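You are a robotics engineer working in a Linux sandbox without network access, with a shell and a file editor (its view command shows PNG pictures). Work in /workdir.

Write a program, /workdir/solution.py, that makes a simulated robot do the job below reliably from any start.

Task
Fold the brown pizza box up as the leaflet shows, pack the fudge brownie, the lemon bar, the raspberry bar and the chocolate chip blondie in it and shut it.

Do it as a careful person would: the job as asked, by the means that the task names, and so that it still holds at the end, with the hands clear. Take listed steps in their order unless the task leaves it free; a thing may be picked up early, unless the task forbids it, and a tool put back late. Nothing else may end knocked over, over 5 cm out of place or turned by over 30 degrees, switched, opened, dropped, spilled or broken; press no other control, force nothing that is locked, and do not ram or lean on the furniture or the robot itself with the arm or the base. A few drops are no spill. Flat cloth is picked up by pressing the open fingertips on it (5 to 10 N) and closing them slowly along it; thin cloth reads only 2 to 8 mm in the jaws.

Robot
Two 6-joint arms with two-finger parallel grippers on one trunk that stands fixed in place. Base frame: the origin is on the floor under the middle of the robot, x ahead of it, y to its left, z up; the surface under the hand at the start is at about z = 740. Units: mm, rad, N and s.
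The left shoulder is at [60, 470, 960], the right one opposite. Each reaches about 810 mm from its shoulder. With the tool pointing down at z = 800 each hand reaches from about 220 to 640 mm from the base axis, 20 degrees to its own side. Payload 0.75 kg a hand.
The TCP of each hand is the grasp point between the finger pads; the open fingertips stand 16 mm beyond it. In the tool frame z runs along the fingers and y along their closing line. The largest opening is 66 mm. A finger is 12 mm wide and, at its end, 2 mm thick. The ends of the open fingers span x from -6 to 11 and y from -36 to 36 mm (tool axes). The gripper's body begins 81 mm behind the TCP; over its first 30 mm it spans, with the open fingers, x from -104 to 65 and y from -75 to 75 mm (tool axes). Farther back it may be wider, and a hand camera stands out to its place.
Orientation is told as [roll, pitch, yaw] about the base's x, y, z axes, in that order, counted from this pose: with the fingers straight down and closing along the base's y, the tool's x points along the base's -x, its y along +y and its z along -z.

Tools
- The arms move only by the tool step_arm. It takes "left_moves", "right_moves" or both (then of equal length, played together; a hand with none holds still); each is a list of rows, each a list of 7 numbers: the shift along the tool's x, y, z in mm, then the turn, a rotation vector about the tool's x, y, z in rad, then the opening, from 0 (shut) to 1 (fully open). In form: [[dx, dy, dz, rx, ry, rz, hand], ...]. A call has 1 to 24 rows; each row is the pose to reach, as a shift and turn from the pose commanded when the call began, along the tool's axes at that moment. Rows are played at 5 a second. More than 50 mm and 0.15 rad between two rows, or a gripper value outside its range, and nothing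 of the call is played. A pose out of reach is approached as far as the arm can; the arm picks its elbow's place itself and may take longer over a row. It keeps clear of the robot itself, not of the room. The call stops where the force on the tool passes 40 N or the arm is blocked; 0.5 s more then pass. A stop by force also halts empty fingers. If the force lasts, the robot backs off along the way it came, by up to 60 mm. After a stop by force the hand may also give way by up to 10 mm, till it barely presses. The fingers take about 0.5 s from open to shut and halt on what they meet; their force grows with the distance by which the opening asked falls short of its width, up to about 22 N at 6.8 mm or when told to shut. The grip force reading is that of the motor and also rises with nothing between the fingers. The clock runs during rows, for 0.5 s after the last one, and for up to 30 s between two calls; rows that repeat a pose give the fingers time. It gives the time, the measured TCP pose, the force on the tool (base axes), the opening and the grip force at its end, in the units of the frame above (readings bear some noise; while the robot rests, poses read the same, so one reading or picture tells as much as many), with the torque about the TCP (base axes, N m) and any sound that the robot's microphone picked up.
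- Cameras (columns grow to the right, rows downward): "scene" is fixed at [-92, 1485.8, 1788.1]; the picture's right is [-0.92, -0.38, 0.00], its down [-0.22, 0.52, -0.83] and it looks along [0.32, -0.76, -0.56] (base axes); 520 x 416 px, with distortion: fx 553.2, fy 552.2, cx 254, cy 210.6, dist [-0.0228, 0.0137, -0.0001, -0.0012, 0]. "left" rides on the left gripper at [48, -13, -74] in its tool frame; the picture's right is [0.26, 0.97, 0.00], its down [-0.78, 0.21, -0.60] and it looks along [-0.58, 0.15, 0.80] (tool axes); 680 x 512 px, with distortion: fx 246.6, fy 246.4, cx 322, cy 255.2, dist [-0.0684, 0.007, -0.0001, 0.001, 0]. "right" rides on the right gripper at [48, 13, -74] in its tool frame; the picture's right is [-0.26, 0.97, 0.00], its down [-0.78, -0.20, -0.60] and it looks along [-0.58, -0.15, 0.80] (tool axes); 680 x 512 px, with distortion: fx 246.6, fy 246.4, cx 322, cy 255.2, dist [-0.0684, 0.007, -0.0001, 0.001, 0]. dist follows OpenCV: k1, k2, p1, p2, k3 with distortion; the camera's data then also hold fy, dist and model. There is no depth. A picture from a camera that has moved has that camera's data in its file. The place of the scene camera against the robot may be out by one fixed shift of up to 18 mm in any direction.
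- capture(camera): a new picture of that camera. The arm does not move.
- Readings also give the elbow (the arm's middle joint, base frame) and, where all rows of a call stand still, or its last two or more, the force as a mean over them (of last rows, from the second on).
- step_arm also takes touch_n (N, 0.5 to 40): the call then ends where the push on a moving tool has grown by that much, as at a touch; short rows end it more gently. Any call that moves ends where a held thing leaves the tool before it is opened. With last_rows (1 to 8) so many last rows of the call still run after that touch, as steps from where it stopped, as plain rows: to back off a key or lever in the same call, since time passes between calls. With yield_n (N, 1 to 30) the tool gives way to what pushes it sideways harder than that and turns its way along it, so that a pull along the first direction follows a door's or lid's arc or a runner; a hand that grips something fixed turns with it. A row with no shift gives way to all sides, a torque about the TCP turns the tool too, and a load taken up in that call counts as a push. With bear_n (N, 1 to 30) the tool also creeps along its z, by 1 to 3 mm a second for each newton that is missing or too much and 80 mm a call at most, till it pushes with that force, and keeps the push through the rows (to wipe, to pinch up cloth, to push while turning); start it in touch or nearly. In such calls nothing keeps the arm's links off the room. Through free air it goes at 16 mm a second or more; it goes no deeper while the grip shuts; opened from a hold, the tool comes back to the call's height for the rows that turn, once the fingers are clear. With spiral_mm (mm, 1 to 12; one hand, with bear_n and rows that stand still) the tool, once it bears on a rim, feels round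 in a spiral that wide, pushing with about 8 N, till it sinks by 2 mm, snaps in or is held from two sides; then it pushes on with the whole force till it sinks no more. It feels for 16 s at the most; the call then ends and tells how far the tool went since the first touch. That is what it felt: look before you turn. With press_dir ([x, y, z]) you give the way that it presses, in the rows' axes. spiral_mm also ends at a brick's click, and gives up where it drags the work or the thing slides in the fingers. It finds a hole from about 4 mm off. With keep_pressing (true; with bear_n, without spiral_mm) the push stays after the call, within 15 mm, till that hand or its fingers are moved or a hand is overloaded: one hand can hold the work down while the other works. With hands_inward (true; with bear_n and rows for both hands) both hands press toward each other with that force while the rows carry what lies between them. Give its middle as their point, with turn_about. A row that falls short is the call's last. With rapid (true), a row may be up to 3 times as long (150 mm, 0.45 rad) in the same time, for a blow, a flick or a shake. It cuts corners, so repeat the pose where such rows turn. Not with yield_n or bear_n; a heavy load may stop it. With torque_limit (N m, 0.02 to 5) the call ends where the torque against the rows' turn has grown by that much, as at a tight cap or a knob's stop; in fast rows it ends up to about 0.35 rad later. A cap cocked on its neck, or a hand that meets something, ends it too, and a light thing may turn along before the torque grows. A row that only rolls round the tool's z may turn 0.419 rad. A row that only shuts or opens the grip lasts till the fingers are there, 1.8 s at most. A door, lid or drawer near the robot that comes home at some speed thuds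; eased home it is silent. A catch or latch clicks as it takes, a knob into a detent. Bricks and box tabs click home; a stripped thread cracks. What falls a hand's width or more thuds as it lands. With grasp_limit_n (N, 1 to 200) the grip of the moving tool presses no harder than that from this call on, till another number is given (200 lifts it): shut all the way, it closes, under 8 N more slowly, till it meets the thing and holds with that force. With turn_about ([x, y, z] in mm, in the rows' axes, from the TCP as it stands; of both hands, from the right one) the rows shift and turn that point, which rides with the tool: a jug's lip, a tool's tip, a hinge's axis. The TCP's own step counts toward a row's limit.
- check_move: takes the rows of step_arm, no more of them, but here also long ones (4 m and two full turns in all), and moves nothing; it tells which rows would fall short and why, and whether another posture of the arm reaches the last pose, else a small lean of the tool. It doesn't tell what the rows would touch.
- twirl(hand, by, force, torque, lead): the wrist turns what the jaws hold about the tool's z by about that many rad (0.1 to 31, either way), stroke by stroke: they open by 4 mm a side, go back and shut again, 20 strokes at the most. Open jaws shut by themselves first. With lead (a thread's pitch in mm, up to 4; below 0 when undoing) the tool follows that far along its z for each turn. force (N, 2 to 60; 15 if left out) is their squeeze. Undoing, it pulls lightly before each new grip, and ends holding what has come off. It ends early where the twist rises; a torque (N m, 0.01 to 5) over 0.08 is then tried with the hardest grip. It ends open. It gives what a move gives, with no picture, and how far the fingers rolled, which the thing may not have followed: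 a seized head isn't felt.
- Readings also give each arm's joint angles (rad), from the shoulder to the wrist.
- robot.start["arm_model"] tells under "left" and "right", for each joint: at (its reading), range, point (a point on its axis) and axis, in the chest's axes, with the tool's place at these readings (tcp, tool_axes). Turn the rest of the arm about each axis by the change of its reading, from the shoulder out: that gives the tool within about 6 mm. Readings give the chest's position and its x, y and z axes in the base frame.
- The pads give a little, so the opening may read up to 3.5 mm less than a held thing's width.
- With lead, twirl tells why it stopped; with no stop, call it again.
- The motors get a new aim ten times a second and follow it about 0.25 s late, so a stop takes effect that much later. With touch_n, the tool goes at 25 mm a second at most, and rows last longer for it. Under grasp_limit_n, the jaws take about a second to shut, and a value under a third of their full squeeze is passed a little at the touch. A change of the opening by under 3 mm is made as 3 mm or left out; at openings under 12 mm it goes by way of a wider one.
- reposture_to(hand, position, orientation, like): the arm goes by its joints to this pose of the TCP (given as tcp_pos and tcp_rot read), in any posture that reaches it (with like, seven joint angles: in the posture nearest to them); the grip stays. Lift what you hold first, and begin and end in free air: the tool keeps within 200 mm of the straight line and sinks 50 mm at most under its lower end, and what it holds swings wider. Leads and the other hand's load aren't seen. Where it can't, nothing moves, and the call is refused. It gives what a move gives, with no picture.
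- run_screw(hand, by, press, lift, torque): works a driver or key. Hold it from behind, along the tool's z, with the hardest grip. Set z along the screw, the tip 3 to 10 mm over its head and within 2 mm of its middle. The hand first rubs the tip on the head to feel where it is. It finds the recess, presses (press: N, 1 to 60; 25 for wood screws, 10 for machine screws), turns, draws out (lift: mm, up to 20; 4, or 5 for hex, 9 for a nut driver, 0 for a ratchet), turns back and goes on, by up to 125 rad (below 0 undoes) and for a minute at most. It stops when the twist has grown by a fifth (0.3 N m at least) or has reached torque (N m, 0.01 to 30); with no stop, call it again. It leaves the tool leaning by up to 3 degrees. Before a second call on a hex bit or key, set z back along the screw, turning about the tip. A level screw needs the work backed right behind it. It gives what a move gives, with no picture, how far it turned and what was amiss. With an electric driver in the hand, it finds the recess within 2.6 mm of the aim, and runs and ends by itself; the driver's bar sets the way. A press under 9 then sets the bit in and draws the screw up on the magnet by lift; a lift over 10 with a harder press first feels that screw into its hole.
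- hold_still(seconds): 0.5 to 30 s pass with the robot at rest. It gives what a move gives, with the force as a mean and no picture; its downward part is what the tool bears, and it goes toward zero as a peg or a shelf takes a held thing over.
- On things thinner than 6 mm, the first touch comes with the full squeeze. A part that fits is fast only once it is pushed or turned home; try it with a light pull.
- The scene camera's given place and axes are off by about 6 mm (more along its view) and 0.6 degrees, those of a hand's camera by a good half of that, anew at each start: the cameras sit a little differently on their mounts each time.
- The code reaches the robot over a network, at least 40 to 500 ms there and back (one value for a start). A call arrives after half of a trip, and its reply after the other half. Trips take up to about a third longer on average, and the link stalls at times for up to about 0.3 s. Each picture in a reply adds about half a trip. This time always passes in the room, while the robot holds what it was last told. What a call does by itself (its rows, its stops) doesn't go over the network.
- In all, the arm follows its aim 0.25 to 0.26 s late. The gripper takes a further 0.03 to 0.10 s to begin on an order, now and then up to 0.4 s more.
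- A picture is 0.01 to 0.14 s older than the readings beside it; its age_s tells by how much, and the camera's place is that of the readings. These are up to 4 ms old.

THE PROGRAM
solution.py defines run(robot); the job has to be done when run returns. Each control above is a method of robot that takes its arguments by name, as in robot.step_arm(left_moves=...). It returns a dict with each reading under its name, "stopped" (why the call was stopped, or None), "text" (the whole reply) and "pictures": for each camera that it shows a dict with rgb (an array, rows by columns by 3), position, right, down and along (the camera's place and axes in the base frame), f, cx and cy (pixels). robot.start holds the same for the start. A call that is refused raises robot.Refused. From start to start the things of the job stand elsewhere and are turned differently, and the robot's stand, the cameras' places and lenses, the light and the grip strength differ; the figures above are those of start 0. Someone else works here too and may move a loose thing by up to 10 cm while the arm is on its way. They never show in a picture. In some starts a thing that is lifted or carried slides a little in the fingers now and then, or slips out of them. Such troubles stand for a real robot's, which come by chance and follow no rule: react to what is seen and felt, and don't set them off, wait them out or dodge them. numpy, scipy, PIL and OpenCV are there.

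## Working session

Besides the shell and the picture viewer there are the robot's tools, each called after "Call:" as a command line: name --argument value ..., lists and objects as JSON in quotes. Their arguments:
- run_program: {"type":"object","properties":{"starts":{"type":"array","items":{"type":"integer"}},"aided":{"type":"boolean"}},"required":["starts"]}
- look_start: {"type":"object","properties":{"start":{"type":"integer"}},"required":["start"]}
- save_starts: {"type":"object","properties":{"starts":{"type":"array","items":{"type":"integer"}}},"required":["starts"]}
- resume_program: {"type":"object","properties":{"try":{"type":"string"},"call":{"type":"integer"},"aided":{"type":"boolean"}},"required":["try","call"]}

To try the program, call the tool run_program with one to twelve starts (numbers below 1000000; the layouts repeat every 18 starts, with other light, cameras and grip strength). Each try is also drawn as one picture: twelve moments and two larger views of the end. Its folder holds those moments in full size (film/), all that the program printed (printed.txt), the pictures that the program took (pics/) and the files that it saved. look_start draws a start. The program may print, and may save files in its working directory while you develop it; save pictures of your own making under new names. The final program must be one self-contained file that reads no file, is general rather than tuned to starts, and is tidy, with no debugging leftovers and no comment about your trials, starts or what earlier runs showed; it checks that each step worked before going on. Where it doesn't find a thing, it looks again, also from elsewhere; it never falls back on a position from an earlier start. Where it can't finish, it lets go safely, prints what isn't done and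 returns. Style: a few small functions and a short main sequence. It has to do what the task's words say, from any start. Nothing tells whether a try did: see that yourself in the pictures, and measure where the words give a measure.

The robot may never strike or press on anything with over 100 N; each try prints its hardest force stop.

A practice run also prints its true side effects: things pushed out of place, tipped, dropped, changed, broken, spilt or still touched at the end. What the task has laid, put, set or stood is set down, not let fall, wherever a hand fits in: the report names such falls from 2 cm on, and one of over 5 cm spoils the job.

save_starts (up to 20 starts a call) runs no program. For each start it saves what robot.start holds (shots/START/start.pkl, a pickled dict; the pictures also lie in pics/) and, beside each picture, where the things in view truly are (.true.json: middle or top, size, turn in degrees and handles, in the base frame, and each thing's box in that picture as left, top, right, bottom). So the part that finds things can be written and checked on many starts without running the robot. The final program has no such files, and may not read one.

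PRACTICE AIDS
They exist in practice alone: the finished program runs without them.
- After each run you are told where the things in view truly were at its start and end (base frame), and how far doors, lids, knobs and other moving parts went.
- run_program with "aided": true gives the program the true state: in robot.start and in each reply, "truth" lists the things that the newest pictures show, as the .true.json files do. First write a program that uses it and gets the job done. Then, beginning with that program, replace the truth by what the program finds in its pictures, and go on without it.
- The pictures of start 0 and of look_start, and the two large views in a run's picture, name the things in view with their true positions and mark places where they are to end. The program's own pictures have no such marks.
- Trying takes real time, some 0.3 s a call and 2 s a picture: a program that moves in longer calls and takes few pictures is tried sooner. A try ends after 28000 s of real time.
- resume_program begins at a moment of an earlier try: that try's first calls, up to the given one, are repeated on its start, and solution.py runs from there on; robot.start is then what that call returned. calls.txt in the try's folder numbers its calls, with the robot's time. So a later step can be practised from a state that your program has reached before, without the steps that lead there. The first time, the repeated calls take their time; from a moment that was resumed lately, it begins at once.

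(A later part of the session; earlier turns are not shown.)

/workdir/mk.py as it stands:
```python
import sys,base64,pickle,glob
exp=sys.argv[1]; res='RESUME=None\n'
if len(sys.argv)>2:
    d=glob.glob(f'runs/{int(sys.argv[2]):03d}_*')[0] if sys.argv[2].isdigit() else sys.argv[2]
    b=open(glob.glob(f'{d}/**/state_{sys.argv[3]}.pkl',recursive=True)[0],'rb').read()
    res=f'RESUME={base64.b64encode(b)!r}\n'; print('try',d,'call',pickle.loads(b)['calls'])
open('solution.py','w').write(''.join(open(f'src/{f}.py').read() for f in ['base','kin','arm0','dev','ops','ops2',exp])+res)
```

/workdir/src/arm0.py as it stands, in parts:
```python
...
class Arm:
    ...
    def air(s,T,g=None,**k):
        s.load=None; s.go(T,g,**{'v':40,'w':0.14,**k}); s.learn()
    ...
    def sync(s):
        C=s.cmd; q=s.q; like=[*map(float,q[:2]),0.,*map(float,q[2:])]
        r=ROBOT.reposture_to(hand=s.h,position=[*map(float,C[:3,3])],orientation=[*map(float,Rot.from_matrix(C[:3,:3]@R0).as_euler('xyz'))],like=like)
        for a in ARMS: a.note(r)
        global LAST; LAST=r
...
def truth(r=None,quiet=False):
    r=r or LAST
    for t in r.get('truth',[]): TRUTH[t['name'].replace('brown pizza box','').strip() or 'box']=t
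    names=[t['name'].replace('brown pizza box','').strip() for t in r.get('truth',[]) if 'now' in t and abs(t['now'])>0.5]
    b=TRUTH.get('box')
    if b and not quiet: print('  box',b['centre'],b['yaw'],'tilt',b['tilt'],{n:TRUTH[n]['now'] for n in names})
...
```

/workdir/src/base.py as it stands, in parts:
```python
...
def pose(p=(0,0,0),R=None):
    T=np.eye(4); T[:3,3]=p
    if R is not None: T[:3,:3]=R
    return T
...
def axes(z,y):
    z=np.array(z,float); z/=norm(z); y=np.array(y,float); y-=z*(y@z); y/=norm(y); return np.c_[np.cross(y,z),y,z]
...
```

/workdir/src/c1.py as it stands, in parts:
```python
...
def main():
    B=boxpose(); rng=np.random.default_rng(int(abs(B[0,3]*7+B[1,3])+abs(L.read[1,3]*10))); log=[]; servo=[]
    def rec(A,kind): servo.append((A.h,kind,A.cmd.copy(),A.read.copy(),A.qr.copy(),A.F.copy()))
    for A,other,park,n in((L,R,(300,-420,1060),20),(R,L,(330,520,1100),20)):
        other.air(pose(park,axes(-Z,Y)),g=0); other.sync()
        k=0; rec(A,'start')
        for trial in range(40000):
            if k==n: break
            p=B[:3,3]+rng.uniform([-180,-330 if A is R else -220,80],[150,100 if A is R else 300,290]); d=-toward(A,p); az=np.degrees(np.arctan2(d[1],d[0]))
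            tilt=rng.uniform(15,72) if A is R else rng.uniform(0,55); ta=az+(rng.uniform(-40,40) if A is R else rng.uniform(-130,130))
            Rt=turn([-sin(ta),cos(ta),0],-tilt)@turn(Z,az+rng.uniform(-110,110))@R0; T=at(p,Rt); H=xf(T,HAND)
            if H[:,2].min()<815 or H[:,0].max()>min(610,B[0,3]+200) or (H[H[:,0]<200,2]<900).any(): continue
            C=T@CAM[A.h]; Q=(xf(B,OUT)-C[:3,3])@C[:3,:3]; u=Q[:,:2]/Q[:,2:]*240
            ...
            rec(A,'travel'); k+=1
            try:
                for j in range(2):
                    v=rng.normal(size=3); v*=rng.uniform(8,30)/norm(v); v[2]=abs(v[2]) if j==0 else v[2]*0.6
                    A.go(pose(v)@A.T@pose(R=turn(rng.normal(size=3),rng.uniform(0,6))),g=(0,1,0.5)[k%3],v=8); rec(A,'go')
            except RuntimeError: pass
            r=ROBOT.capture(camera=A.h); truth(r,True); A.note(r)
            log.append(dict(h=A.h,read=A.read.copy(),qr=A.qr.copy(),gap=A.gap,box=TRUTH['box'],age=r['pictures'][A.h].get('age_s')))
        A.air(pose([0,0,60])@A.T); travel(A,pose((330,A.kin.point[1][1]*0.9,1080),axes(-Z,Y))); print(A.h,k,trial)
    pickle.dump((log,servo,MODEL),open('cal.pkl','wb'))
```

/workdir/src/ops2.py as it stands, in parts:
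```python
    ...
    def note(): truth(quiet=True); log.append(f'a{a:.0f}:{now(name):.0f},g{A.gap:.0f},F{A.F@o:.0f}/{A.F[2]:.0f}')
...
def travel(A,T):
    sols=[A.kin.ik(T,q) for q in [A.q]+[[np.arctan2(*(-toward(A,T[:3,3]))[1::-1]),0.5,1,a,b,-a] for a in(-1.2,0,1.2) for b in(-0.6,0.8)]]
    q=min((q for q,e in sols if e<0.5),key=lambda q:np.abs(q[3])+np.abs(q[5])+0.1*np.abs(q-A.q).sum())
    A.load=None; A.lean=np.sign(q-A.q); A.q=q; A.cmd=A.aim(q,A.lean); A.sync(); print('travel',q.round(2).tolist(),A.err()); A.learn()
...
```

Call:
run_program --starts '[0,1,2,4,7,8,9,11,15,16]' --aided true

```text
start 0: the program crashed; ended at 8 s after 6 calls; force stops 0; side effects: none; picture: runs/079_start0/film.png
truly, at the start (base frame, mm): brown pizza box middle [458.0, 199.0, 741.0], turned 17.0 degrees; fudge brownie middle [595.0, -283.0, 754.0], turned 74.0 degrees; brown pizza box inside top [457.0, 201.0, 743.0], turned 17.0 degrees; lemon bar middle [619.0, -213.0, 754.0], turned 72.0 degrees; raspberry bar middle [491.0, -247.0, 754.0], turned 70.0 degrees; chocolate chip blondie middle [515.0, -177.0, 754.0], turned 68.0 degrees; brown pizza box left front ear middle [380.0, 48.0, 741.0], turned to -0.0 degrees (shut 90.0, open 0.0); brown pizza box left side middle [345.0, 165.0, 741.0], turned to 0.0 degrees (shut 90.0, open 0.0); brown pizza box front wall middle [493.0, 81.0, 741.0], turned to -0.0 degrees (shut 90.0, open 0.0); brown pizza box left back ear middle [309.0, 282.0, 741.0], turned to 0.0 degrees (shut 90.0, open 0.0); brown pizza box wall top middle [502.0, 52.0, 741.0], turned to -0.0 degrees (shut 90.0, open 0.0); brown pizza box inner wall middle [510.0, 24.0, 741.0], turned to -0.0 degrees (shut 90.0, open 0.0);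 air vent middle [360.0, -395.0, 751.0], turned -90.0 degrees; bottle collar middle [450.0, -395.0, 752.0], turned -90.0 degrees; small baking sheet middle [555.0, -230.0, 746.0], turned 71.0 degrees; brown pizza box back wall middle [422.0, 317.0, 741.0], turned to -0.0 degrees (shut 90.0, open 0.0)
truly, at the end (base frame, mm): brown pizza box middle [458.0, 199.0, 741.0], turned 17.0 degrees; fudge brownie middle [595.0, -283.0, 754.0], turned 74.0 degrees; brown pizza box inside top [457.0, 201.0, 743.0], turned 17.0 degrees; raspberry bar middle [491.0, -247.0, 754.0], turned 70.0 degrees; chocolate chip blondie middle [515.0, -177.0, 754.0], turned 68.0 degrees; brown pizza box left lid wing middle [284.0, 402.0, 741.0], turned to 0.0 degrees (shut 90.0, open 0.0); brown pizza box lid middle [388.0, 430.0, 741.0], turned to 0.0 degrees (shut 90.0, open 0.0); brown pizza box back wall middle [422.0, 317.0, 741.0], turned to -0.0 degrees (shut 90.0, open 0.0); brown pizza box left back ear middle [309.0, 282.0, 741.0], turned to 0.0 degrees (shut 90.0, open 0.0); handle ring middle [275.0, -450.0, 757.0], turned -90.0 degrees; bottle nipple middle [350.0, -480.0, 758.0], turned -90.0 degrees; air vent middle [360.0, -395.0, 751.0], turned -90.0 degrees; training bottle middle [435.0, -490.0, 789.0], turned -90.0 degrees; brown pizza box lid flap middle [355.0, 539.0, 741.0], turned to 0.0 degrees (shut 90.0, open 0.0); brown pizza box right lid wing middle [491.0, 465.0, 741.0], turned to 0.0 degrees (shut 90.0, open 0.0); brown pizza box right back ear middle [535.0, 350.0, 741.0], turned to 0.0 degrees (shut 90.0, open 0.0)
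truly, parts that move: brown pizza box left front ear turns from 90 (shut) to 0 (open) degrees: -0 at the start, -0 to -0 on the way, -0 at the end; brown pizza box left side turns from 90 (shut) to 0 (open) degrees: 0 at the start, 0 to 0 on the way, 0 at the end; brown pizza box front wall turns from 90 (shut) to 0 (open) degrees: -0 at the start, -0 to -0 on the way, -0 at the end; brown pizza box left back ear turns from 90 (shut) to 0 (open) degrees: 0 at the start, 0 to 0 on the way, 0 at the end; brown pizza box wall top turns from 90 (shut) to 0 (open) degrees: -0 at the start, -0 to -0 on the way, -0 at the end; brown pizza box inner wall turns from 90 (shut) to 0 (open) degrees: -0 at the start, -0 to -0 on the way, -0 at the end; brown pizza box back wall turns from 90 (shut) to 0 (open) degrees: -0 at the start, -0 to -0 on the way, -0 at the end; brown pizza box left lid wing turns from 90 (shut) to 0 (open) degrees: 0 at the start, 0 to 0 on the way, 0 at the end
  box [458.0, 199.0, 741.0] 17.0 tilt 0 {}
Traceback (most recent call last):
  File "solution.py", line 158, in run
    main()
    ~~~~^^
  File "solution.py", line 538, in main
    r=ROBOT.capture(camera=A.h); truth(r,True); A.note(r)
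                                                ~~~~~~^^^
  File "solution.py", line 67, in note
    s.read=pose(r[s.h+'_tcp_pos'],rot_of(r[s.h+'_tcp_rot'])); s.qr=s.kin.ik(s.read,np.array(r[s.h+'_joint angles'])[JOINTS])[0]
                ~^^^^^^^^^^^^^^^^
KeyError: 'left_tcp_pos'

start 1: the program crashed; ended at 9 s after 6 calls; force stops 0; side effects: none; picture: runs/079_start1/film.png
truly, at the start (base frame, mm): brown pizza box middle [425.0, 276.0, 741.0], turned -5.0 degrees; fudge brownie middle [373.0, -20.0, 754.0], turned -100.0 degrees; brown pizza box inside top [425.0, 277.0, 743.0], turned -5.0 degrees; lemon bar middle [356.0, -93.0, 754.0], turned -102.0 degrees; raspberry bar middle [480.0, -45.0, 754.0], turned -104.0 degrees; chocolate chip blondie middle [463.0, -118.0, 754.0], turned -106.0 degrees; small baking sheet middle [418.0, -69.0, 746.0], turned -103.0 degrees; brown pizza box inner wall middle [408.0, 94.0, 741.0], turned to -0.0 degrees (shut 90.0, open 0.0); brown pizza box left front ear middle [296.0, 165.0, 741.0], turned to -0.0 degrees (shut 90.0, open 0.0); brown pizza box wall top middle [410.0, 123.0, 741.0], turned to -0.0 degrees (shut 90.0, open 0.0); brown pizza box front wall middle [413.0, 153.0, 741.0], turned to -0.0 degrees (shut 90.0, open 0.0); brown pizza box left side middle [307.0, 287.0, 741.0], turned to 0.0 degrees (shut 90.0, open 0.0); air vent middle [360.0, -295.0, 751.0], turned -90.0 degrees; brown pizza box right front ear middle [531.0, 142.0, 741.0], turned to -0.0 degrees (shut 90.0, open 0.0); bottle collar middle [450.0, -295.0, 752.0], turned -90.0 degrees; brown pizza box left back ear middle [319.0, 409.0, 741.0], turned to 0.0 degrees (shut 90.0, open 0.0)
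truly, at the end (base frame, mm): brown pizza box middle [425.0, 276.0, 741.0], turned -5.0 degrees; fudge brownie middle [373.0, -20.0, 754.0], turned -100.0 degrees; brown pizza box inside top [425.0, 277.0, 743.0], turned -5.0 degrees; lemon bar middle [356.0, -93.0, 754.0], turned -102.0 degrees; raspberry bar middle [480.0, -45.0, 754.0], turned -104.0 degrees; chocolate chip blondie middle [463.0, -118.0, 754.0], turned -106.0 degrees; brown pizza box front wall middle [413.0, 153.0, 741.0], turned to -0.0 degrees (shut 90.0, open 0.0); brown pizza box wall top middle [410.0, 123.0, 741.0], turned to -0.0 degrees (shut 90.0, open 0.0); brown pizza box left front ear middle [296.0, 165.0, 741.0], turned to -0.0 degrees (shut 90.0, open 0.0); brown pizza box inner wall middle [408.0, 94.0, 741.0], turned to -0.0 degrees (shut 90.0, open 0.0); brown pizza box left side middle [307.0, 287.0, 741.0], turned to 0.0 degrees (shut 90.0, open 0.0); brown pizza box right front ear middle [531.0, 142.0, 741.0], turned to -0.0 degrees (shut 90.0, open 0.0); brown pizza box right side middle [542.0, 264.0, 741.0], turned to 0.0 degrees (shut 90.0, open 0.0); brown pizza box back wall middle [436.0, 398.0, 741.0], turned to -0.0 degrees (shut 90.0, open 0.0); small baking sheet middle [418.0, -69.0, 746.0], turned -103.0 degrees; brown pizza box left back ear middle [319.0, 409.0, 741.0], turned to 0.0 degrees (shut 90.0, open 0.0)
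truly, parts that move: brown pizza box inner wall turns from 90 (shut) to 0 (open) degrees: -0 at the start, -0 to -0 on the way, -0 at the end; brown pizza box left front ear turns from 90 (shut) to 0 (open) degrees: -0 at the start, -0 to -0 on the way, -0 at the end; brown pizza box wall top turns from 90 (shut) to 0 (open) degrees: -0 at the start, -0 to -0 on the way, -0 at the end; brown pizza box front wall turns from 90 (shut) to 0 (open) degrees: -0 at the start, -0 to -0 on the way, -0 at the end; brown pizza box left side turns from 90 (shut) to 0 (open) degrees: 0 at the start, 0 to 0 on the way, 0 at the end; brown pizza box right front ear turns from 90 (shut) to 0 (open) degrees: -0 at the start, -0 to -0 on the way, -0 at the end; brown pizza box left back ear turns from 90 (shut) to 0 (open) degrees: 0 at the start, 0 to 0 on the way, 0 at the end; brown pizza box right side turns from 90 (shut) to 0 (open) degrees: 0 at the start, 0 to 0 on the way, 0 at the end
  box [425.0, 276.0, 741.0] -5.0 tilt 0 {}
Traceback (most recent call last):
  File "solution.py", line 158, in run
    main()
    ~~~~^^
  File "solution.py", line 538, in main
    r=ROBOT.capture(camera=A.h); truth(r,True); A.note(r)
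                                                ~~~~~~^^^
  File "solution.py", line 67, in note
    s.read=pose(r[s.h+'_tcp_pos'],rot_of(r[s.h+'_tcp_rot'])); s.qr=s.kin.ik(s.read,np.array(r[s.h+'_joint angles'])[JOINTS])[0]
                ~^^^^^^^^^^^^^^^^
KeyError: 'left_tcp_pos'

start 2: the program crashed; ended at 8 s after 6 calls; force stops 0; side effects: none; picture: runs/079_start2/film.png
truly, at the start (base frame, mm): brown pizza box middle [360.0, 124.0, 741.0], turned 1.0 degrees; fudge brownie middle [529.0, -236.0, 754.0], turned 96.0 degrees; brown pizza box inside top [360.0, 126.0, 743.0], turned 1.0 degrees; lemon bar middle [525.0, -161.0, 754.0], turned 94.0 degrees; raspberry bar middle [419.0, -241.0, 754.0], turned 92.0 degrees; chocolate chip blondie middle [416.0, -166.0, 754.0], turned 90.0 degrees; brown pizza box front wall middle [362.0, 1.0, 741.0], turned to -0.0 degrees (shut 90.0, open 0.0); brown pizza box wall top middle [363.0, -29.0, 741.0], turned to -0.0 degrees (shut 90.0, open 0.0); brown pizza box inner wall middle [363.0, -58.0, 741.0], turned to -0.0 degrees (shut 90.0, open 0.0); brown pizza box left front ear middle [244.0, 0.0, 741.0], turned to -0.0 degrees (shut 90.0, open 0.0); brown pizza box left side middle [242.0, 122.0, 741.0], turned to 0.0 degrees (shut 90.0, open 0.0); brown pizza box right front ear middle [480.0, 3.0, 741.0], turned to -0.0 degrees (shut 90.0, open 0.0); brown pizza box right side middle [479.0, 126.0, 741.0], turned to 0.0 degrees (shut 90.0, open 0.0); brown pizza box back wall middle [359.0, 247.0, 741.0], turned to -0.0 degrees (shut 90.0, open 0.0); small baking sheet middle [472.0, -201.0, 746.0], turned 93.0 degrees; brown pizza box left back ear middle [241.0, 245.0, 741.0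], turned to 0.0 degrees (shut 90.0, open 0.0)
truly, at the end (base frame, mm): brown pizza box middle [360.0, 124.0, 741.0], turned 1.0 degrees; fudge brownie middle [529.0, -236.0, 754.0], turned 96.0 degrees; brown pizza box inside top [360.0, 126.0, 743.0], turned 1.0 degrees; lemon bar middle [525.0, -161.0, 754.0], turned 94.0 degrees; raspberry bar middle [419.0, -241.0, 754.0], turned 92.0 degrees; chocolate chip blondie middle [416.0, -166.0, 754.0], turned 90.0 degrees; brown pizza box left lid wing middle [249.0, 367.0, 741.0], turned to 0.0 degrees (shut 90.0, open 0.0); brown pizza box lid middle [357.0, 365.0, 741.0], turned to 0.0 degrees (shut 90.0, open 0.0); brown pizza box lid flap middle [355.0, 479.0, 741.0], turned to 0.0 degrees (shut 90.0, open 0.0); baby shoe middle [316.0, 580.0, 761.0], turned -96.0 degrees; air vent middle [360.0, -445.0, 751.0], turned -90.0 degrees; handle ring middle [275.0, -500.0, 757.0], turned -90.0 degrees; bottle nipple middle [350.0, -530.0, 758.0], turned -90.0 degrees; brown pizza box left back ear middle [241.0, 245.0, 741.0], turned to 0.0 degrees (shut 90.0, open 0.0); brown pizza box right lid wing middle [465.0, 370.0, 741.0], turned to 0.0 degrees (shut 90.0, open 0.0); brown pizza box back wall middle [359.0, 247.0, 741.0], turned to -0.0 degrees (shut 90.0, open 0.0)
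truly, parts that move: brown pizza box front wall turns from 90 (shut) to 0 (open) degrees: -0 at the start, -0 to -0 on the way, -0 at the end; brown pizza box wall top turns from 90 (shut) to 0 (open) degrees: -0 at the start, -0 to -0 on the way, -0 at the end; brown pizza box inner wall turns from 90 (shut) to 0 (open) degrees: -0 at the start, -0 to -0 on the way, -0 at the end; brown pizza box left front ear turns from 90 (shut) to 0 (open) degrees: -0 at the start, -0 to -0 on the way, -0 at the end; brown pizza box left side turns from 90 (shut) to 0 (open) degrees: 0 at the start, 0 to 0 on the way, 0 at the end; brown pizza box right front ear turns from 90 (shut) to 0 (open) degrees: -0 at the start, -0 to -0 on the way, -0 at the end; brown pizza box right side turns from 90 (shut) to 0 (open) degrees: 0 at the start, 0 to 0 on the way, 0 at the end; brown pizza box back wall turns from 90 (shut) to 0 (open) degrees: -0 at the start, -0 to -0 on the way, -0 at the end
  box [360.0, 124.0, 741.0] 1.0 tilt 0 {}
Traceback (most recent call last):
  File "solution.py", line 158, in run
    main()
    ~~~~^^
  File "solution.py", line 538, in main
    r=ROBOT.capture(camera=A.h); truth(r,True); A.note(r)
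                                                ~~~~~~^^^
  File "solution.py", line 67, in note
    s.read=pose(r[s.h+'_tcp_pos'],rot_of(r[s.h+'_tcp_rot'])); s.qr=s.kin.ik(s.read,np.array(r[s.h+'_joint angles'])[JOINTS])[0]
                ~^^^^^^^^^^^^^^^^
KeyError: 'left_tcp_pos'

start 4: the program crashed; ended at 8 s after 6 calls; force stops 0; side effects: none; picture: runs/079_start4/film.png
truly, at the start (base frame, mm): brown pizza box middle [355.0, 160.0, 741.0], turned -21.0 degrees; fudge brownie middle [498.0, -179.0, 754.0], turned 107.0 degrees; brown pizza box inside top [356.0, 162.0, 743.0], turned -21.0 degrees; lemon bar middle [480.0, -106.0, 754.0], turned 105.0 degrees; raspberry bar middle [391.0, -205.0, 754.0], turned 103.0 degrees; chocolate chip blondie middle [373.0, -132.0, 754.0], turned 101.0 degrees; brown pizza box left side middle [245.0, 202.0, 741.0], turned to 0.0 degrees (shut 90.0, open 0.0); brown pizza box front wall middle [312.0, 45.0, 741.0], turned to -0.0 degrees (shut 90.0, open 0.0); small baking sheet middle [435.0, -156.0, 746.0], turned 104.0 degrees; brown pizza box wall top middle [301.0, 17.0, 741.0], turned to -0.0 degrees (shut 90.0, open 0.0); brown pizza box left front ear middle [202.0, 87.0, 741.0], turned to -0.0 degrees (shut 90.0, open 0.0); brown pizza box right side middle [466.0, 118.0, 741.0], turned to 0.0 degrees (shut 90.0, open 0.0); brown pizza box back wall middle [399.0, 275.0, 741.0], turned to -0.0 degrees (shut 90.0, open 0.0); brown pizza box inner wall middle [291.0, -11.0, 741.0], turned to -0.0 degrees (shut 90.0, open 0.0); brown pizza box right front ear middle [422.0, 4.0, 741.0], turned to -0.0 degrees (shut 90.0, open 0.0); brown pizza box left back ear middle [289.0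, 317.0, 741.0], turned to 0.0 degrees (shut 90.0, open 0.0)
truly, at the end (base frame, mm): brown pizza box middle [355.0, 160.0, 741.0], turned -21.0 degrees; fudge brownie middle [498.0, -179.0, 754.0], turned 107.0 degrees; brown pizza box inside top [356.0, 162.0, 743.0], turned -21.0 degrees; lemon bar middle [480.0, -106.0, 754.0], turned 105.0 degrees; raspberry bar middle [391.0, -205.0, 754.0], turned 103.0 degrees; chocolate chip blondie middle [373.0, -132.0, 754.0], turned 101.0 degrees; brown pizza box front wall middle [312.0, 45.0, 741.0], turned to -0.0 degrees (shut 90.0, open 0.0); brown pizza box wall top middle [301.0, 17.0, 741.0], turned to -0.0 degrees (shut 90.0, open 0.0); brown pizza box right front ear middle [422.0, 4.0, 741.0], turned to -0.0 degrees (shut 90.0, open 0.0); brown pizza box inner wall middle [291.0, -11.0, 741.0], turned to -0.0 degrees (shut 90.0, open 0.0); brown pizza box right side middle [466.0, 118.0, 741.0], turned to 0.0 degrees (shut 90.0, open 0.0); brown pizza box left front ear middle [202.0, 87.0, 741.0], turned to -0.0 degrees (shut 90.0, open 0.0); brown pizza box left side middle [245.0, 202.0, 741.0], turned to 0.0 degrees (shut 90.0, open 0.0); brown pizza box back wall middle [399.0, 275.0, 741.0], turned to -0.0 degrees (shut 90.0, open 0.0); small baking sheet middle [435.0, -156.0, 746.0], turned 104.0 degrees; brown pizza box right back ear middle [509.0, 233.0, 741.0], turned to 0.0 degrees (shut 90.0, open 0.0)
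truly, parts that move: brown pizza box left side turns from 90 (shut) to 0 (open) degrees: 0 at the start, 0 to 0 on the way, 0 at the end; brown pizza box front wall turns from 90 (shut) to 0 (open) degrees: -0 at the start, -0 to -0 on the way, -0 at the end; brown pizza box wall top turns from 90 (shut) to 0 (open) degrees: -0 at the start, -0 to -0 on the way, -0 at the end; brown pizza box left front ear turns from 90 (shut) to 0 (open) degrees: -0 at the start, -0 to -0 on the way, -0 at the end; brown pizza box right side turns from 90 (shut) to 0 (open) degrees: 0 at the start, 0 to 0 on the way, 0 at the end; brown pizza box back wall turns from 90 (shut) to 0 (open) degrees: -0 at the start, -0 to -0 on the way, -0 at the end; brown pizza box inner wall turns from 90 (shut) to 0 (open) degrees: -0 at the start, -0 to -0 on the way, -0 at the end; brown pizza box right front ear turns from 90 (shut) to 0 (open) degrees: -0 at the start, -0 to -0 on the way, -0 at the end
  box [355.0, 160.0, 741.0] -21.0 tilt 0 {}
Traceback (most recent call last):
  File "solution.py", line 158, in run
    main()
    ~~~~^^
  File "solution.py", line 538, in main
    r=ROBOT.capture(camera=A.h); truth(r,True); A.note(r)
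                                                ~~~~~~^^^
  File "solution.py", line 67, in note
    s.read=pose(r[s.h+'_tcp_pos'],rot_of(r[s.h+'_tcp_rot'])); s.qr=s.kin.ik(s.read,np.array(r[s.h+'_joint angles'])[JOINTS])[0]
                ~^^^^^^^^^^^^^^^^
KeyError: 'left_tcp_pos'

start 7: the program crashed; ended at 7 s after 6 calls; force stops 0; side effects: none; picture: runs/079_start7/film.png
truly, at the start (base frame, mm): brown pizza box middle [458.0, 196.0, 741.0], turned -18.0 degrees; fudge brownie middle [457.0, -206.0, 754.0], turned -48.0 degrees; brown pizza box inside top [459.0, 198.0, 743.0], turned -18.0 degrees; lemon bar middle [504.0, -264.0, 754.0], turned -50.0 degrees; raspberry bar middle [543.0, -137.0, 754.0], turned -52.0 degrees; chocolate chip blondie middle [590.0, -195.0, 754.0], turned -54.0 degrees; small baking sheet middle [524.0, -201.0, 746.0], turned -51.0 degrees; brown pizza box left front ear middle [308.0, 117.0, 741.0], turned to -0.0 degrees (shut 90.0, open 0.0); air vent middle [460.0, -395.0, 751.0], turned -90.0 degrees; brown pizza box left side middle [346.0, 234.0, 741.0], turned to 0.0 degrees (shut 90.0, open 0.0); brown pizza box front wall middle [419.0, 79.0, 741.0], turned to -0.0 degrees (shut 90.0, open 0.0); bottle collar middle [550.0, -395.0, 752.0], turned -90.0 degrees; brown pizza box wall top middle [410.0, 51.0, 741.0], turned to -0.0 degrees (shut 90.0, open 0.0); brown pizza box inner wall middle [401.0, 23.0, 741.0], turned to -0.0 degrees (shut 90.0, open 0.0); handle ring middle [375.0, -450.0, 757.0], turned -90.0 degrees; bottle nipple middle [450.0, -480.0, 758.0], turned -90.0 degrees
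truly, at the end (base frame, mm): brown pizza box middle [458.0, 196.0, 741.0], turned -18.0 degrees; fudge brownie middle [457.0, -206.0, 754.0], turned -48.0 degrees; brown pizza box inside top [459.0, 198.0, 743.0], turned -18.0 degrees; lemon bar middle [504.0, -264.0, 754.0], turned -50.0 degrees; raspberry bar middle [543.0, -137.0, 754.0], turned -52.0 degrees; chocolate chip blondie middle [590.0, -195.0, 754.0], turned -54.0 degrees; brown pizza box left back ear middle [385.0, 350.0, 741.0], turned to 0.0 degrees (shut 90.0, open 0.0); brown pizza box left side middle [346.0, 234.0, 741.0], turned to 0.0 degrees (shut 90.0, open 0.0); brown pizza box back wall middle [497.0, 314.0, 741.0], turned to -0.0 degrees (shut 90.0, open 0.0); handle ring middle [375.0, -450.0, 757.0], turned -90.0 degrees; brown pizza box left lid wing middle [433.0, 463.0, 741.0], turned to 0.0 degrees (shut 90.0, open 0.0); brown pizza box left front ear middle [308.0, 117.0, 741.0], turned to -0.0 degrees (shut 90.0, open 0.0); bottle nipple middle [450.0, -480.0, 758.0], turned -90.0 degrees; brown pizza box lid middle [534.0, 426.0, 741.0], turned to 0.0 degrees (shut 90.0, open 0.0); air vent middle [460.0, -395.0, 751.0], turned -90.0 degrees; brown pizza box front wall middle [419.0, 79.0, 741.0], turned to -0.0 degrees (shut 90.0, open 0.0)
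truly, parts that move: brown pizza box left front ear turns from 90 (shut) to 0 (open) degrees: -0 at the start, -0 to -0 on the way, -0 at the end; brown pizza box left side turns from 90 (shut) to 0 (open) degrees: 0 at the start, 0 to 0 on the way, 0 at the end; brown pizza box front wall turns from 90 (shut) to 0 (open) degrees: -0 at the start, -0 to -0 on the way, -0 at the end; brown pizza box wall top turns from 90 (shut) to 0 (open) degrees: -0 at the start, -0 to -0 on the way, -0 at the end; brown pizza box inner wall turns from 90 (shut) to 0 (open) degrees: -0 at the start, -0 to -0 on the way, -0 at the end; brown pizza box left back ear turns from 90 (shut) to 0 (open) degrees: 0 at the start, 0 to 0 on the way, 0 at the end; brown pizza box right front ear turns from 90 (shut) to 0 (open) degrees: -0 at the start, -0 to -0 on the way, -0 at the end; brown pizza box back wall turns from 90 (shut) to 0 (open) degrees: -0 at the start, -0 to -0 on the way, -0 at the end
  box [458.0, 196.0, 741.0] -18.0 tilt 0 {}
Traceback (most recent call last):
  File "solution.py", line 158, in run
    main()
    ~~~~^^
  File "solution.py", line 538, in main
    r=ROBOT.capture(camera=A.h); truth(r,True); A.note(r)
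                                                ~~~~~~^^^
  File "solution.py", line 67, in note
    s.read=pose(r[s.h+'_tcp_pos'],rot_of(r[s.h+'_tcp_rot'])); s.qr=s.kin.ik(s.read,np.array(r[s.h+'_joint angles'])[JOINTS])[0]
                ~^^^^^^^^^^^^^^^^
KeyError: 'left_tcp_pos'

start 8: the program crashed; ended at 7 s after 6 calls; force stops 0; side effects: none; picture: runs/079_start8/film.png
truly, at the start (base frame, mm): brown pizza box middle [341.0, 155.0, 741.0], turned 11.0 degrees; fudge brownie middle [543.0, -276.0, 754.0], turned 113.0 degrees; brown pizza box inside top [341.0, 157.0, 743.0], turned 11.0 degrees; lemon bar middle [517.0, -205.0, 754.0], turned 111.0 degrees; raspberry bar middle [440.0, -314.0, 754.0], turned 109.0 degrees; chocolate chip blondie middle [414.0, -244.0, 754.0], turned 107.0 degrees; small baking sheet middle [479.0, -260.0, 746.0], turned 110.0 degrees; bottle collar middle [450.0, -445.0, 752.0], turned -90.0 degrees; travel cap middle [535.0, -460.0, 761.0], turned -90.0 degrees; air vent middle [360.0, -445.0, 751.0], turned -90.0 degrees; training bottle middle [435.0, -540.0, 789.0], turned -90.0 degrees; brown pizza box left front ear middle [249.0, 12.0, 741.0], turned to -0.0 degrees (shut 90.0, open 0.0); brown pizza box front wall middle [365.0, 34.0, 741.0], turned to -0.0 degrees (shut 90.0, open 0.0); bottle nipple middle [350.0, -530.0, 758.0], turned -90.0 degrees; brown pizza box wall top middle [371.0, 5.0, 741.0], turned to -0.0 degrees (shut 90.0, open 0.0); brown pizza box inner wall middle [377.0, -24.0, 741.0], turned to -0.0 degrees (shut 90.0, open 0.0)
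truly, at the end (base frame, mm): brown pizza box middle [341.0, 155.0, 741.0], turned 11.0 degrees; fudge brownie middle [543.0, -276.0, 754.0], turned 113.0 degrees; brown pizza box inside top [341.0, 157.0, 743.0], turned 11.0 degrees; lemon bar middle [517.0, -205.0, 754.0], turned 111.0 degrees; raspberry bar middle [440.0, -314.0, 754.0], turned 109.0 degrees; chocolate chip blondie middle [414.0, -244.0, 754.0], turned 107.0 degrees; brown pizza box back wall middle [317.0, 276.0, 741.0], turned to -0.0 degrees (shut 90.0, open 0.0); brown pizza box left back ear middle [201.0, 252.0, 741.0], turned to 0.0 degrees (shut 90.0, open 0.0); brown pizza box left side middle [225.0, 132.0, 741.0], turned to -0.0 degrees (shut 90.0, open 0.0); brown pizza box lid middle [293.0, 392.0, 741.0], turned to 0.0 degrees (shut 90.0, open 0.0); brown pizza box left lid wing middle [187.0, 374.0, 741.0], turned to 0.0 degrees (shut 90.0, open 0.0); brown pizza box right back ear middle [433.0, 298.0, 741.0], turned to 0.0 degrees (shut 90.0, open 0.0); brown pizza box right side middle [457.0, 178.0, 741.0], turned to 0.0 degrees (shut 90.0, open 0.0); air vent middle [360.0, -445.0, 751.0], turned -90.0 degrees; brown pizza box right lid wing middle [399.0, 416.0, 741.0], turned to 0.0 degrees (shut 90.0, open 0.0); brown pizza box front wall middle [365.0, 34.0, 741.0], turned to -0.0 degrees (shut 90.0, open 0.0)
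truly, parts that move: brown pizza box left front ear turns from 90 (shut) to 0 (open) degrees: -0 at the start, -0 to -0 on the way, -0 at the end; brown pizza box front wall turns from 90 (shut) to 0 (open) degrees: -0 at the start, -0 to -0 on the way, -0 at the end; brown pizza box wall top turns from 90 (shut) to 0 (open) degrees: -0 at the start, -0 to -0 on the way, -0 at the end; brown pizza box inner wall turns from 90 (shut) to 0 (open) degrees: -0 at the start, -0 to -0 on the way, -0 at the end; brown pizza box left side turns from 90 (shut) to 0 (open) degrees: -0 at the start, -0 to -0 on the way, -0 at the end; brown pizza box left back ear turns from 90 (shut) to 0 (open) degrees: 0 at the start, 0 to 0 on the way, 0 at the end; brown pizza box back wall turns from 90 (shut) to 0 (open) degrees: -0 at the start, -0 to -0 on the way, -0 at the end; brown pizza box left lid wing turns from 90 (shut) to 0 (open) degrees: 0 at the start, 0 to 0 on the way, 0 at the end
  box [341.0, 155.0, 741.0] 11.0 tilt 0 {}
Traceback (most recent call last):
  File "solution.py", line 158, in run
    main()
    ~~~~^^
  File "solution.py", line 538, in main
    r=ROBOT.capture(camera=A.h); truth(r,True); A.note(r)
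                                                ~~~~~~^^^
  File "solution.py", line 67, in note
    s.read=pose(r[s.h+'_tcp_pos'],rot_of(r[s.h+'_tcp_rot'])); s.qr=s.kin.ik(s.read,np.array(r[s.h+'_joint angles'])[JOINTS])[0]
                ~^^^^^^^^^^^^^^^^
KeyError: 'left_tcp_pos'

start 9: the program crashed; ended at 8 s after 6 calls; force stops 0; side effects: none; picture: runs/079_start9/film.png
truly, at the start (base frame, mm): brown pizza box middle [458.0, 213.0, 741.0], turned 10.0 degrees; fudge brownie middle [429.0, -55.0, 754.0], turned -85.0 degrees; brown pizza box inside top [458.0, 215.0, 743.0], turned 10.0 degrees; lemon bar middle [432.0, -130.0, 754.0], turned -87.0 degrees; raspberry bar middle [539.0, -51.0, 754.0], turned -89.0 degrees; chocolate chip blondie middle [542.0, -126.0, 754.0], turned -91.0 degrees; air vent middle [410.0, -295.0, 751.0], turned -90.0 degrees; small baking sheet middle [485.0, -90.0, 746.0], turned -88.0 degrees; brown pizza box left side middle [342.0, 193.0, 741.0], turned to 0.0 degrees (shut 90.0, open 0.0); bottle collar middle [500.0, -295.0, 752.0], turned -90.0 degrees; brown pizza box left front ear middle [362.0, 73.0, 741.0], turned to -0.0 degrees (shut 90.0, open 0.0); handle ring middle [325.0, -350.0, 757.0], turned -90.0 degrees; bottle nipple middle [400.0, -380.0, 758.0], turned -90.0 degrees; training bottle middle [485.0, -390.0, 789.0], turned -90.0 degrees; brown pizza box front wall middle [478.0, 91.0, 741.0], turned to -0.0 degrees (shut 90.0, open 0.0); brown pizza box left back ear middle [321.0, 314.0, 741.0], turned to 0.0 degrees (shut 90.0, open 0.0)
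truly, at the end (base frame, mm): brown pizza box middle [458.0, 213.0, 741.0], turned 10.0 degrees; fudge brownie middle [429.0, -55.0, 754.0], turned -85.0 degrees; brown pizza box inside top [458.0, 215.0, 743.0], turned 10.0 degrees; lemon bar middle [432.0, -130.0, 754.0], turned -87.0 degrees; raspberry bar middle [539.0, -51.0, 754.0], turned -89.0 degrees; chocolate chip blondie middle [542.0, -126.0, 754.0], turned -91.0 degrees; brown pizza box left back ear middle [321.0, 314.0, 741.0], turned to 0.0 degrees (shut 90.0, open 0.0); brown pizza box left lid wing middle [311.0, 437.0, 741.0], turned to 0.0 degrees (shut 90.0, open 0.0); brown pizza box back wall middle [438.0, 335.0, 741.0], turned to -0.0 degrees (shut 90.0, open 0.0); brown pizza box lid middle [418.0, 451.0, 741.0], turned to 0.0 degrees (shut 90.0, open 0.0); brown pizza box left side middle [342.0, 193.0, 741.0], turned to 0.0 degrees (shut 90.0, open 0.0); handle ring middle [325.0, -350.0, 757.0], turned -90.0 degrees; bottle nipple middle [400.0, -380.0, 758.0], turned -90.0 degrees; training bottle middle [485.0, -390.0, 789.0], turned -90.0 degrees; brown pizza box lid flap middle [400.0, 563.0, 741.0], turned to 0.0 degrees (shut 90.0, open 0.0); air vent middle [410.0, -295.0, 751.0], turned -90.0 degrees
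truly, parts that move: brown pizza box left side turns from 90 (shut) to 0 (open) degrees: 0 at the start, 0 to 0 on the way, 0 at the end; brown pizza box left front ear turns from 90 (shut) to 0 (open) degrees: -0 at the start, -0 to -0 on the way, -0 at the end; brown pizza box front wall turns from 90 (shut) to 0 (open) degrees: -0 at the start, -0 to -0 on the way, -0 at the end; brown pizza box left back ear turns from 90 (shut) to 0 (open) degrees: 0 at the start, 0 to 0 on the way, 0 at the end; brown pizza box wall top turns from 90 (shut) to 0 (open) degrees: -0 at the start, -0 to -0 on the way, -0 at the end; brown pizza box inner wall turns from 90 (shut) to 0 (open) degrees: -0 at the start, -0 to -0 on the way, -0 at the end; brown pizza box left lid wing turns from 90 (shut) to 0 (open) degrees: 0 at the start, 0 to 0 on the way, 0 at the end; brown pizza box lid turns from 90 (shut) to 0 (open) degrees: 0 at the start, 0 to 0 on the way, 0 at the end
  box [458.0, 213.0, 741.0] 10.0 tilt 0 {}
Traceback (most recent call last):
  File "solution.py", line 158, in run
    main()
    ~~~~^^
  File "solution.py", line 538, in main
    r=ROBOT.capture(camera=A.h); truth(r,True); A.note(r)
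                                                ~~~~~~^^^
  File "solution.py", line 67, in note
    s.read=pose(r[s.h+'_tcp_pos'],rot_of(r[s.h+'_tcp_rot'])); s.qr=s.kin.ik(s.read,np.array(r[s.h+'_joint angles'])[JOINTS])[0]
                ~^^^^^^^^^^^^^^^^
KeyError: 'left_tcp_pos'

start 11: the program crashed; ended at 9 s after 6 calls; force stops 0; side effects: none; picture: runs/079_start11/film.png
truly, at the start (base frame, mm): brown pizza box middle [395.0, 150.0, 741.0], turned -17.0 degrees; fudge brownie middle [446.0, -160.0, 754.0], turned -78.0 degrees; brown pizza box inside top [395.0, 152.0, 743.0], turned -17.0 degrees; lemon bar middle [458.0, -234.0, 754.0], turned -80.0 degrees; raspberry bar middle [555.0, -143.0, 754.0], turned -82.0 degrees; chocolate chip blondie middle [567.0, -217.0, 754.0], turned -84.0 degrees; brown pizza box left front ear middle [246.0, 67.0, 741.0], turned to -0.0 degrees (shut 90.0, open 0.0); brown pizza box left side middle [281.0, 184.0, 741.0], turned to 0.0 degrees (shut 90.0, open 0.0); brown pizza box front wall middle [359.0, 32.0, 741.0], turned to -0.0 degrees (shut 90.0, open 0.0); brown pizza box wall top middle [350.0, 3.0, 741.0], turned to -0.0 degrees (shut 90.0, open 0.0); brown pizza box inner wall middle [342.0, -25.0, 741.0], turned to -0.0 degrees (shut 90.0, open 0.0); small baking sheet middle [507.0, -188.0, 746.0], turned -81.0 degrees; brown pizza box left back ear middle [317.0, 301.0, 741.0], turned to 0.0 degrees (shut 90.0, open 0.0); brown pizza box right front ear middle [472.0, -1.0, 741.0], turned to -0.0 degrees (shut 90.0, open 0.0); brown pizza box right side middle [508.0, 116.0, 741.0], turned to 0.0 degrees (shut 90.0, open 0.0); brown pizza box back wall middle [430.0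, 268.0, 741.0], turned to -0.0 degrees (shut 90.0, open 0.0)
truly, at the end (base frame, mm): brown pizza box middle [395.0, 150.0, 741.0], turned -17.0 degrees; fudge brownie middle [446.0, -160.0, 754.0], turned -78.0 degrees; brown pizza box inside top [395.0, 152.0, 743.0], turned -17.0 degrees; lemon bar middle [458.0, -234.0, 754.0], turned -80.0 degrees; raspberry bar middle [555.0, -143.0, 754.0], turned -82.0 degrees; chocolate chip blondie middle [567.0, -217.0, 754.0], turned -84.0 degrees; brown pizza box left side middle [281.0, 184.0, 741.0], turned to 0.0 degrees (shut 90.0, open 0.0); brown pizza box left front ear middle [246.0, 67.0, 741.0], turned to -0.0 degrees (shut 90.0, open 0.0); brown pizza box left back ear middle [317.0, 301.0, 741.0], turned to 0.0 degrees (shut 90.0, open 0.0); handle ring middle [325.0, -450.0, 757.0], turned -90.0 degrees; bottle nipple middle [400.0, -480.0, 758.0], turned -90.0 degrees; brown pizza box front wall middle [359.0, 32.0, 741.0], turned to -0.0 degrees (shut 90.0, open 0.0); air vent middle [410.0, -395.0, 751.0], turned -90.0 degrees; brown pizza box back wall middle [430.0, 268.0, 741.0], turned to -0.0 degrees (shut 90.0, open 0.0); brown pizza box wall top middle [350.0, 3.0, 741.0], turned to -0.0 degrees (shut 90.0, open 0.0); training bottle middle [485.0, -490.0, 789.0], turned -90.0 degrees
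truly, parts that move: brown pizza box left front ear turns from 90 (shut) to 0 (open) degrees: -0 at the start, -0 to -0 on the way, -0 at the end; brown pizza box left side turns from 90 (shut) to 0 (open) degrees: 0 at the start, 0 to 0 on the way, 0 at the end; brown pizza box front wall turns from 90 (shut) to 0 (open) degrees: -0 at the start, -0 to -0 on the way, -0 at the end; brown pizza box wall top turns from 90 (shut) to 0 (open) degrees: -0 at the start, -0 to -0 on the way, -0 at the end; brown pizza box inner wall turns from 90 (shut) to 0 (open) degrees: -0 at the start, -0 to -0 on the way, -0 at the end; brown pizza box left back ear turns from 90 (shut) to 0 (open) degrees: 0 at the start, 0 to 0 on the way, 0 at the end; brown pizza box right front ear turns from 90 (shut) to 0 (open) degrees: -0 at the start, -0 to -0 on the way, -0 at the end; brown pizza box right side turns from 90 (shut) to 0 (open) degrees: 0 at the start, 0 to 0 on the way, 0 at the end
  box [395.0, 150.0, 741.0] -17.0 tilt 0 {}
Traceback (most recent call last):
  File "solution.py", line 158, in run
    main()
    ~~~~^^
  File "solution.py", line 538, in main
    r=ROBOT.capture(camera=A.h); truth(r,True); A.note(r)
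                                                ~~~~~~^^^
  File "solution.py", line 67, in note
    s.read=pose(r[s.h+'_tcp_pos'],rot_of(r[s.h+'_tcp_rot'])); s.qr=s.kin.ik(s.read,np.array(r[s.h+'_joint angles'])[JOINTS])[0]
                ~^^^^^^^^^^^^^^^^
KeyError: 'left_tcp_pos'

start 15: the program crashed; ended at 6 s after 6 calls; force stops 0; side effects: none; picture: runs/079_start15/film.png
truly, at the start (base frame, mm): brown pizza box middle [384.0, 136.0, 741.0], turned 34.0 degrees; fudge brownie middle [433.0, -167.0, 754.0], turned 179.0 degrees; brown pizza box inside top [383.0, 138.0, 743.0], turned 34.0 degrees; lemon bar middle [358.0, -162.0, 754.0], turned 177.0 degrees; raspberry bar middle [426.0, -276.0, 754.0], turned 175.0 degrees; chocolate chip blondie middle [351.0, -271.0, 754.0], turned 173.0 degrees; small baking sheet middle [392.0, -219.0, 746.0], turned 176.0 degrees; brown pizza box left side middle [286.0, 70.0, 741.0], turned to 0.0 degrees (shut 90.0, open 0.0); brown pizza box front wall middle [453.0, 34.0, 741.0], turned to -0.0 degrees (shut 90.0, open 0.0); brown pizza box left front ear middle [355.0, -32.0, 741.0], turned to -0.0 degrees (shut 90.0, open 0.0); brown pizza box back wall middle [315.0, 238.0, 741.0], turned to -0.0 degrees (shut 90.0, open 0.0); brown pizza box left back ear middle [218.0, 171.0, 741.0], turned to 0.0 degrees (shut 90.0, open 0.0); brown pizza box wall top middle [470.0, 9.0, 741.0], turned to -0.0 degrees (shut 90.0, open 0.0); air vent middle [360.0, -445.0, 751.0], turned -90.0 degrees; brown pizza box right side middle [482.0, 202.0, 741.0], turned to 0.0 degrees (shut 90.0, open 0.0); brown pizza box inner wall middle [487.0, -15.0, 741.0], turned to -0.0 degrees (shut 90.0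, open 0.0)
truly, at the end (base frame, mm): brown pizza box middle [384.0, 136.0, 741.0], turned 34.0 degrees; fudge brownie middle [433.0, -167.0, 754.0], turned 179.0 degrees; brown pizza box inside top [383.0, 138.0, 743.0], turned 34.0 degrees; lemon bar middle [358.0, -162.0, 754.0], turned 177.0 degrees; raspberry bar middle [426.0, -276.0, 754.0], turned 175.0 degrees; chocolate chip blondie middle [351.0, -271.0, 754.0], turned 173.0 degrees; brown pizza box front wall middle [453.0, 34.0, 741.0], turned to -0.0 degrees (shut 90.0, open 0.0); brown pizza box left side middle [286.0, 70.0, 741.0], turned to 0.0 degrees (shut 90.0, open 0.0); brown pizza box wall top middle [470.0, 9.0, 741.0], turned to -0.0 degrees (shut 90.0, open 0.0); brown pizza box left front ear middle [355.0, -32.0, 741.0], turned to -0.0 degrees (shut 90.0, open 0.0); brown pizza box inner wall middle [487.0, -15.0, 741.0], turned to -0.0 degrees (shut 90.0, open 0.0); brown pizza box right side middle [482.0, 202.0, 741.0], turned to 0.0 degrees (shut 90.0, open 0.0); air vent middle [360.0, -445.0, 751.0], turned -90.0 degrees; brown pizza box right front ear middle [551.0, 101.0, 741.0], turned to -0.0 degrees (shut 90.0, open 0.0); handle ring middle [275.0, -500.0, 757.0], turned -90.0 degrees; brown pizza box back wall middle [315.0, 238.0, 741.0], turned to -0.0 degrees (shut 90.0, open 0.0)
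truly, parts that move: brown pizza box left side turns from 90 (shut) to 0 (open) degrees: 0 at the start, 0 to 0 on the way, 0 at the end; brown pizza box front wall turns from 90 (shut) to 0 (open) degrees: -0 at the start, -0 to -0 on the way, -0 at the end; brown pizza box left front ear turns from 90 (shut) to 0 (open) degrees: -0 at the start, -0 to -0 on the way, -0 at the end; brown pizza box back wall turns from 90 (shut) to 0 (open) degrees: -0 at the start, -0 to -0 on the way, -0 at the end; brown pizza box left back ear turns from 90 (shut) to 0 (open) degrees: 0 at the start, 0 to 0 on the way, 0 at the end; brown pizza box wall top turns from 90 (shut) to 0 (open) degrees: -0 at the start, -0 to -0 on the way, -0 at the end; brown pizza box right side turns from 90 (shut) to 0 (open) degrees: 0 at the start, 0 to 0 on the way, 0 at the end; brown pizza box inner wall turns from 90 (shut) to 0 (open) degrees: -0 at the start, -0 to -0 on the way, -0 at the end
  box [384.0, 136.0, 741.0] 34.0 tilt 0 {}
Traceback (most recent call last):
  File "solution.py", line 158, in run
    main()
    ~~~~^^
  File "solution.py", line 538, in main
    r=ROBOT.capture(camera=A.h); truth(r,True); A.note(r)
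                                                ~~~~~~^^^
  File "solution.py", line 67, in note
    s.read=pose(r[s.h+'_tcp_pos'],rot_of(r[s.h+'_tcp_rot'])); s.qr=s.kin.ik(s.read,np.array(r[s.h+'_joint angles'])[JOINTS])[0]
                ~^^^^^^^^^^^^^^^^
KeyError: 'left_tcp_pos'

start 16: the program crashed; ended at 8 s after 6 calls; force stops 0; side effects: none; picture: runs/079_start16/film.png
truly, at the start (base frame, mm): brown pizza box middle [399.0, 158.0, 741.0], turned 25.0 degrees; fudge brownie middle [376.0, -182.0, 754.0], turned -81.0 degrees; brown pizza box inside top [399.0, 160.0, 743.0], turned 25.0 degrees; lemon bar middle [383.0, -257.0, 754.0], turned -83.0 degrees; raspberry bar middle [485.0, -172.0, 754.0], turned -85.0 degrees; chocolate chip blondie middle [493.0, -246.0, 754.0], turned -87.0 degrees; brown pizza box left side middle [292.0, 108.0, 741.0], turned to 0.0 degrees (shut 90.0, open 0.0); brown pizza box left front ear middle [344.0, -3.0, 741.0], turned to -0.0 degrees (shut 90.0, open 0.0); brown pizza box front wall middle [451.0, 46.0, 741.0], turned to -0.0 degrees (shut 90.0, open 0.0); brown pizza box wall top middle [464.0, 19.0, 741.0], turned to -0.0 degrees (shut 90.0, open 0.0); brown pizza box left back ear middle [241.0, 220.0, 741.0], turned to 0.0 degrees (shut 90.0, open 0.0); brown pizza box inner wall middle [476.0, -8.0, 741.0], turned to -0.0 degrees (shut 90.0, open 0.0); brown pizza box back wall middle [348.0, 270.0, 741.0], turned to -0.0 degrees (shut 90.0, open 0.0); brown pizza box right side middle [507.0, 208.0, 741.0], turned to 0.0 degrees (shut 90.0, open 0.0); brown pizza box right front ear middle [558.0, 96.0, 741.0], turned to -0.0 degrees (shut 90.0, open 0.0); small baking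 sheet middle [434.0, -214.0, 746.0], turned -84.0 degrees
truly, at the end (base frame, mm): brown pizza box middle [399.0, 158.0, 741.0], turned 25.0 degrees; fudge brownie middle [376.0, -182.0, 754.0], turned -81.0 degrees; brown pizza box inside top [399.0, 160.0, 743.0], turned 25.0 degrees; lemon bar middle [383.0, -257.0, 754.0], turned -83.0 degrees; raspberry bar middle [485.0, -172.0, 754.0], turned -85.0 degrees; chocolate chip blondie middle [493.0, -246.0, 754.0], turned -87.0 degrees; brown pizza box right lid wing middle [395.0, 426.0, 741.0], turned to 0.0 degrees (shut 90.0, open 0.0); brown pizza box lid middle [298.0, 377.0, 741.0], turned to 0.0 degrees (shut 90.0, open 0.0); brown pizza box right back ear middle [455.0, 319.0, 741.0], turned to 0.0 degrees (shut 90.0, open 0.0); baby shoe middle [316.0, 580.0, 761.0], turned -96.0 degrees; brown pizza box lid flap middle [250.0, 480.0, 741.0], turned to 0.0 degrees (shut 90.0, open 0.0); air vent middle [360.0, -445.0, 751.0], turned -90.0 degrees; brown pizza box back wall middle [348.0, 270.0, 741.0], turned to -0.0 degrees (shut 90.0, open 0.0); handle ring middle [275.0, -500.0, 757.0], turned -90.0 degrees; bottle nipple middle [350.0, -530.0, 758.0], turned -90.0 degrees; training bottle middle [435.0, -540.0, 789.0], turned -90.0 degrees
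truly, parts that move: brown pizza box left side turns from 90 (shut) to 0 (open) degrees: 0 at the start, 0 to 0 on the way, 0 at the end; brown pizza box left front ear turns from 90 (shut) to 0 (open) degrees: -0 at the start, -0 to -0 on the way, -0 at the end; brown pizza box front wall turns from 90 (shut) to 0 (open) degrees: -0 at the start, -0 to -0 on the way, -0 at the end; brown pizza box wall top turns from 90 (shut) to 0 (open) degrees: -0 at the start, -0 to -0 on the way, -0 at the end; brown pizza box left back ear turns from 90 (shut) to 0 (open) degrees: 0 at the start, 0 to 0 on the way, 0 at the end; brown pizza box inner wall turns from 90 (shut) to 0 (open) degrees: -0 at the start, -0 to -0 on the way, -0 at the end; brown pizza box back wall turns from 90 (shut) to 0 (open) degrees: -0 at the start, -0 to -0 on the way, -0 at the end; brown pizza box right side turns from 90 (shut) to 0 (open) degrees: 0 at the start, 0 to 0 on the way, 0 at the end
  box [399.0, 158.0, 741.0] 25.0 tilt 0 {}
Traceback (most recent call last):
  File "solution.py", line 158, in run
    main()
    ~~~~^^
  File "solution.py", line 538, in main
    r=ROBOT.capture(camera=A.h); truth(r,True); A.note(r)
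                                                ~~~~~~^^^
  File "solution.py", line 67, in note
    s.read=pose(r[s.h+'_tcp_pos'],rot_of(r[s.h+'_tcp_rot'])); s.qr=s.kin.ik(s.read,np.array(r[s.h+'_joint angles'])[JOINTS])[0]
                ~^^^^^^^^^^^^^^^^
KeyError: 'left_tcp_pos'
```

```bash
cd /workdir && python - <<'EOF'
s=open('src/c1.py').read()
s=s.replace("truth(r,True); A.note(r)","truth(r,True)")
s=s.replace("        A.air(pose([0,0,60])@A.T); travel(A,pose((330,A.kin.point[1][1]*0.9,1080),axes(-Z,Y))); print(A.h,k,trial)\n    pickle.dump((log,servo,MODEL),open('cal.pkl','wb'))",
"            pickle.dump((log,servo,MODEL),open('cal.pkl','wb'))\n        if A is L: travel(A,pose((330,470,1080),axes(-Z,Y)))\n        print(A.h,k,trial)")
s=s.replace("other.air(pose(park,axes(-Z,Y)),g=0); other.sync()","A is L and other.air(pose(park,axes(-Z,Y)),g=0)")
open('src/c1.py','w').write(s)
EOF
rm -rf runs/079_*; python mk.py c1
```

```text
(no output)
```

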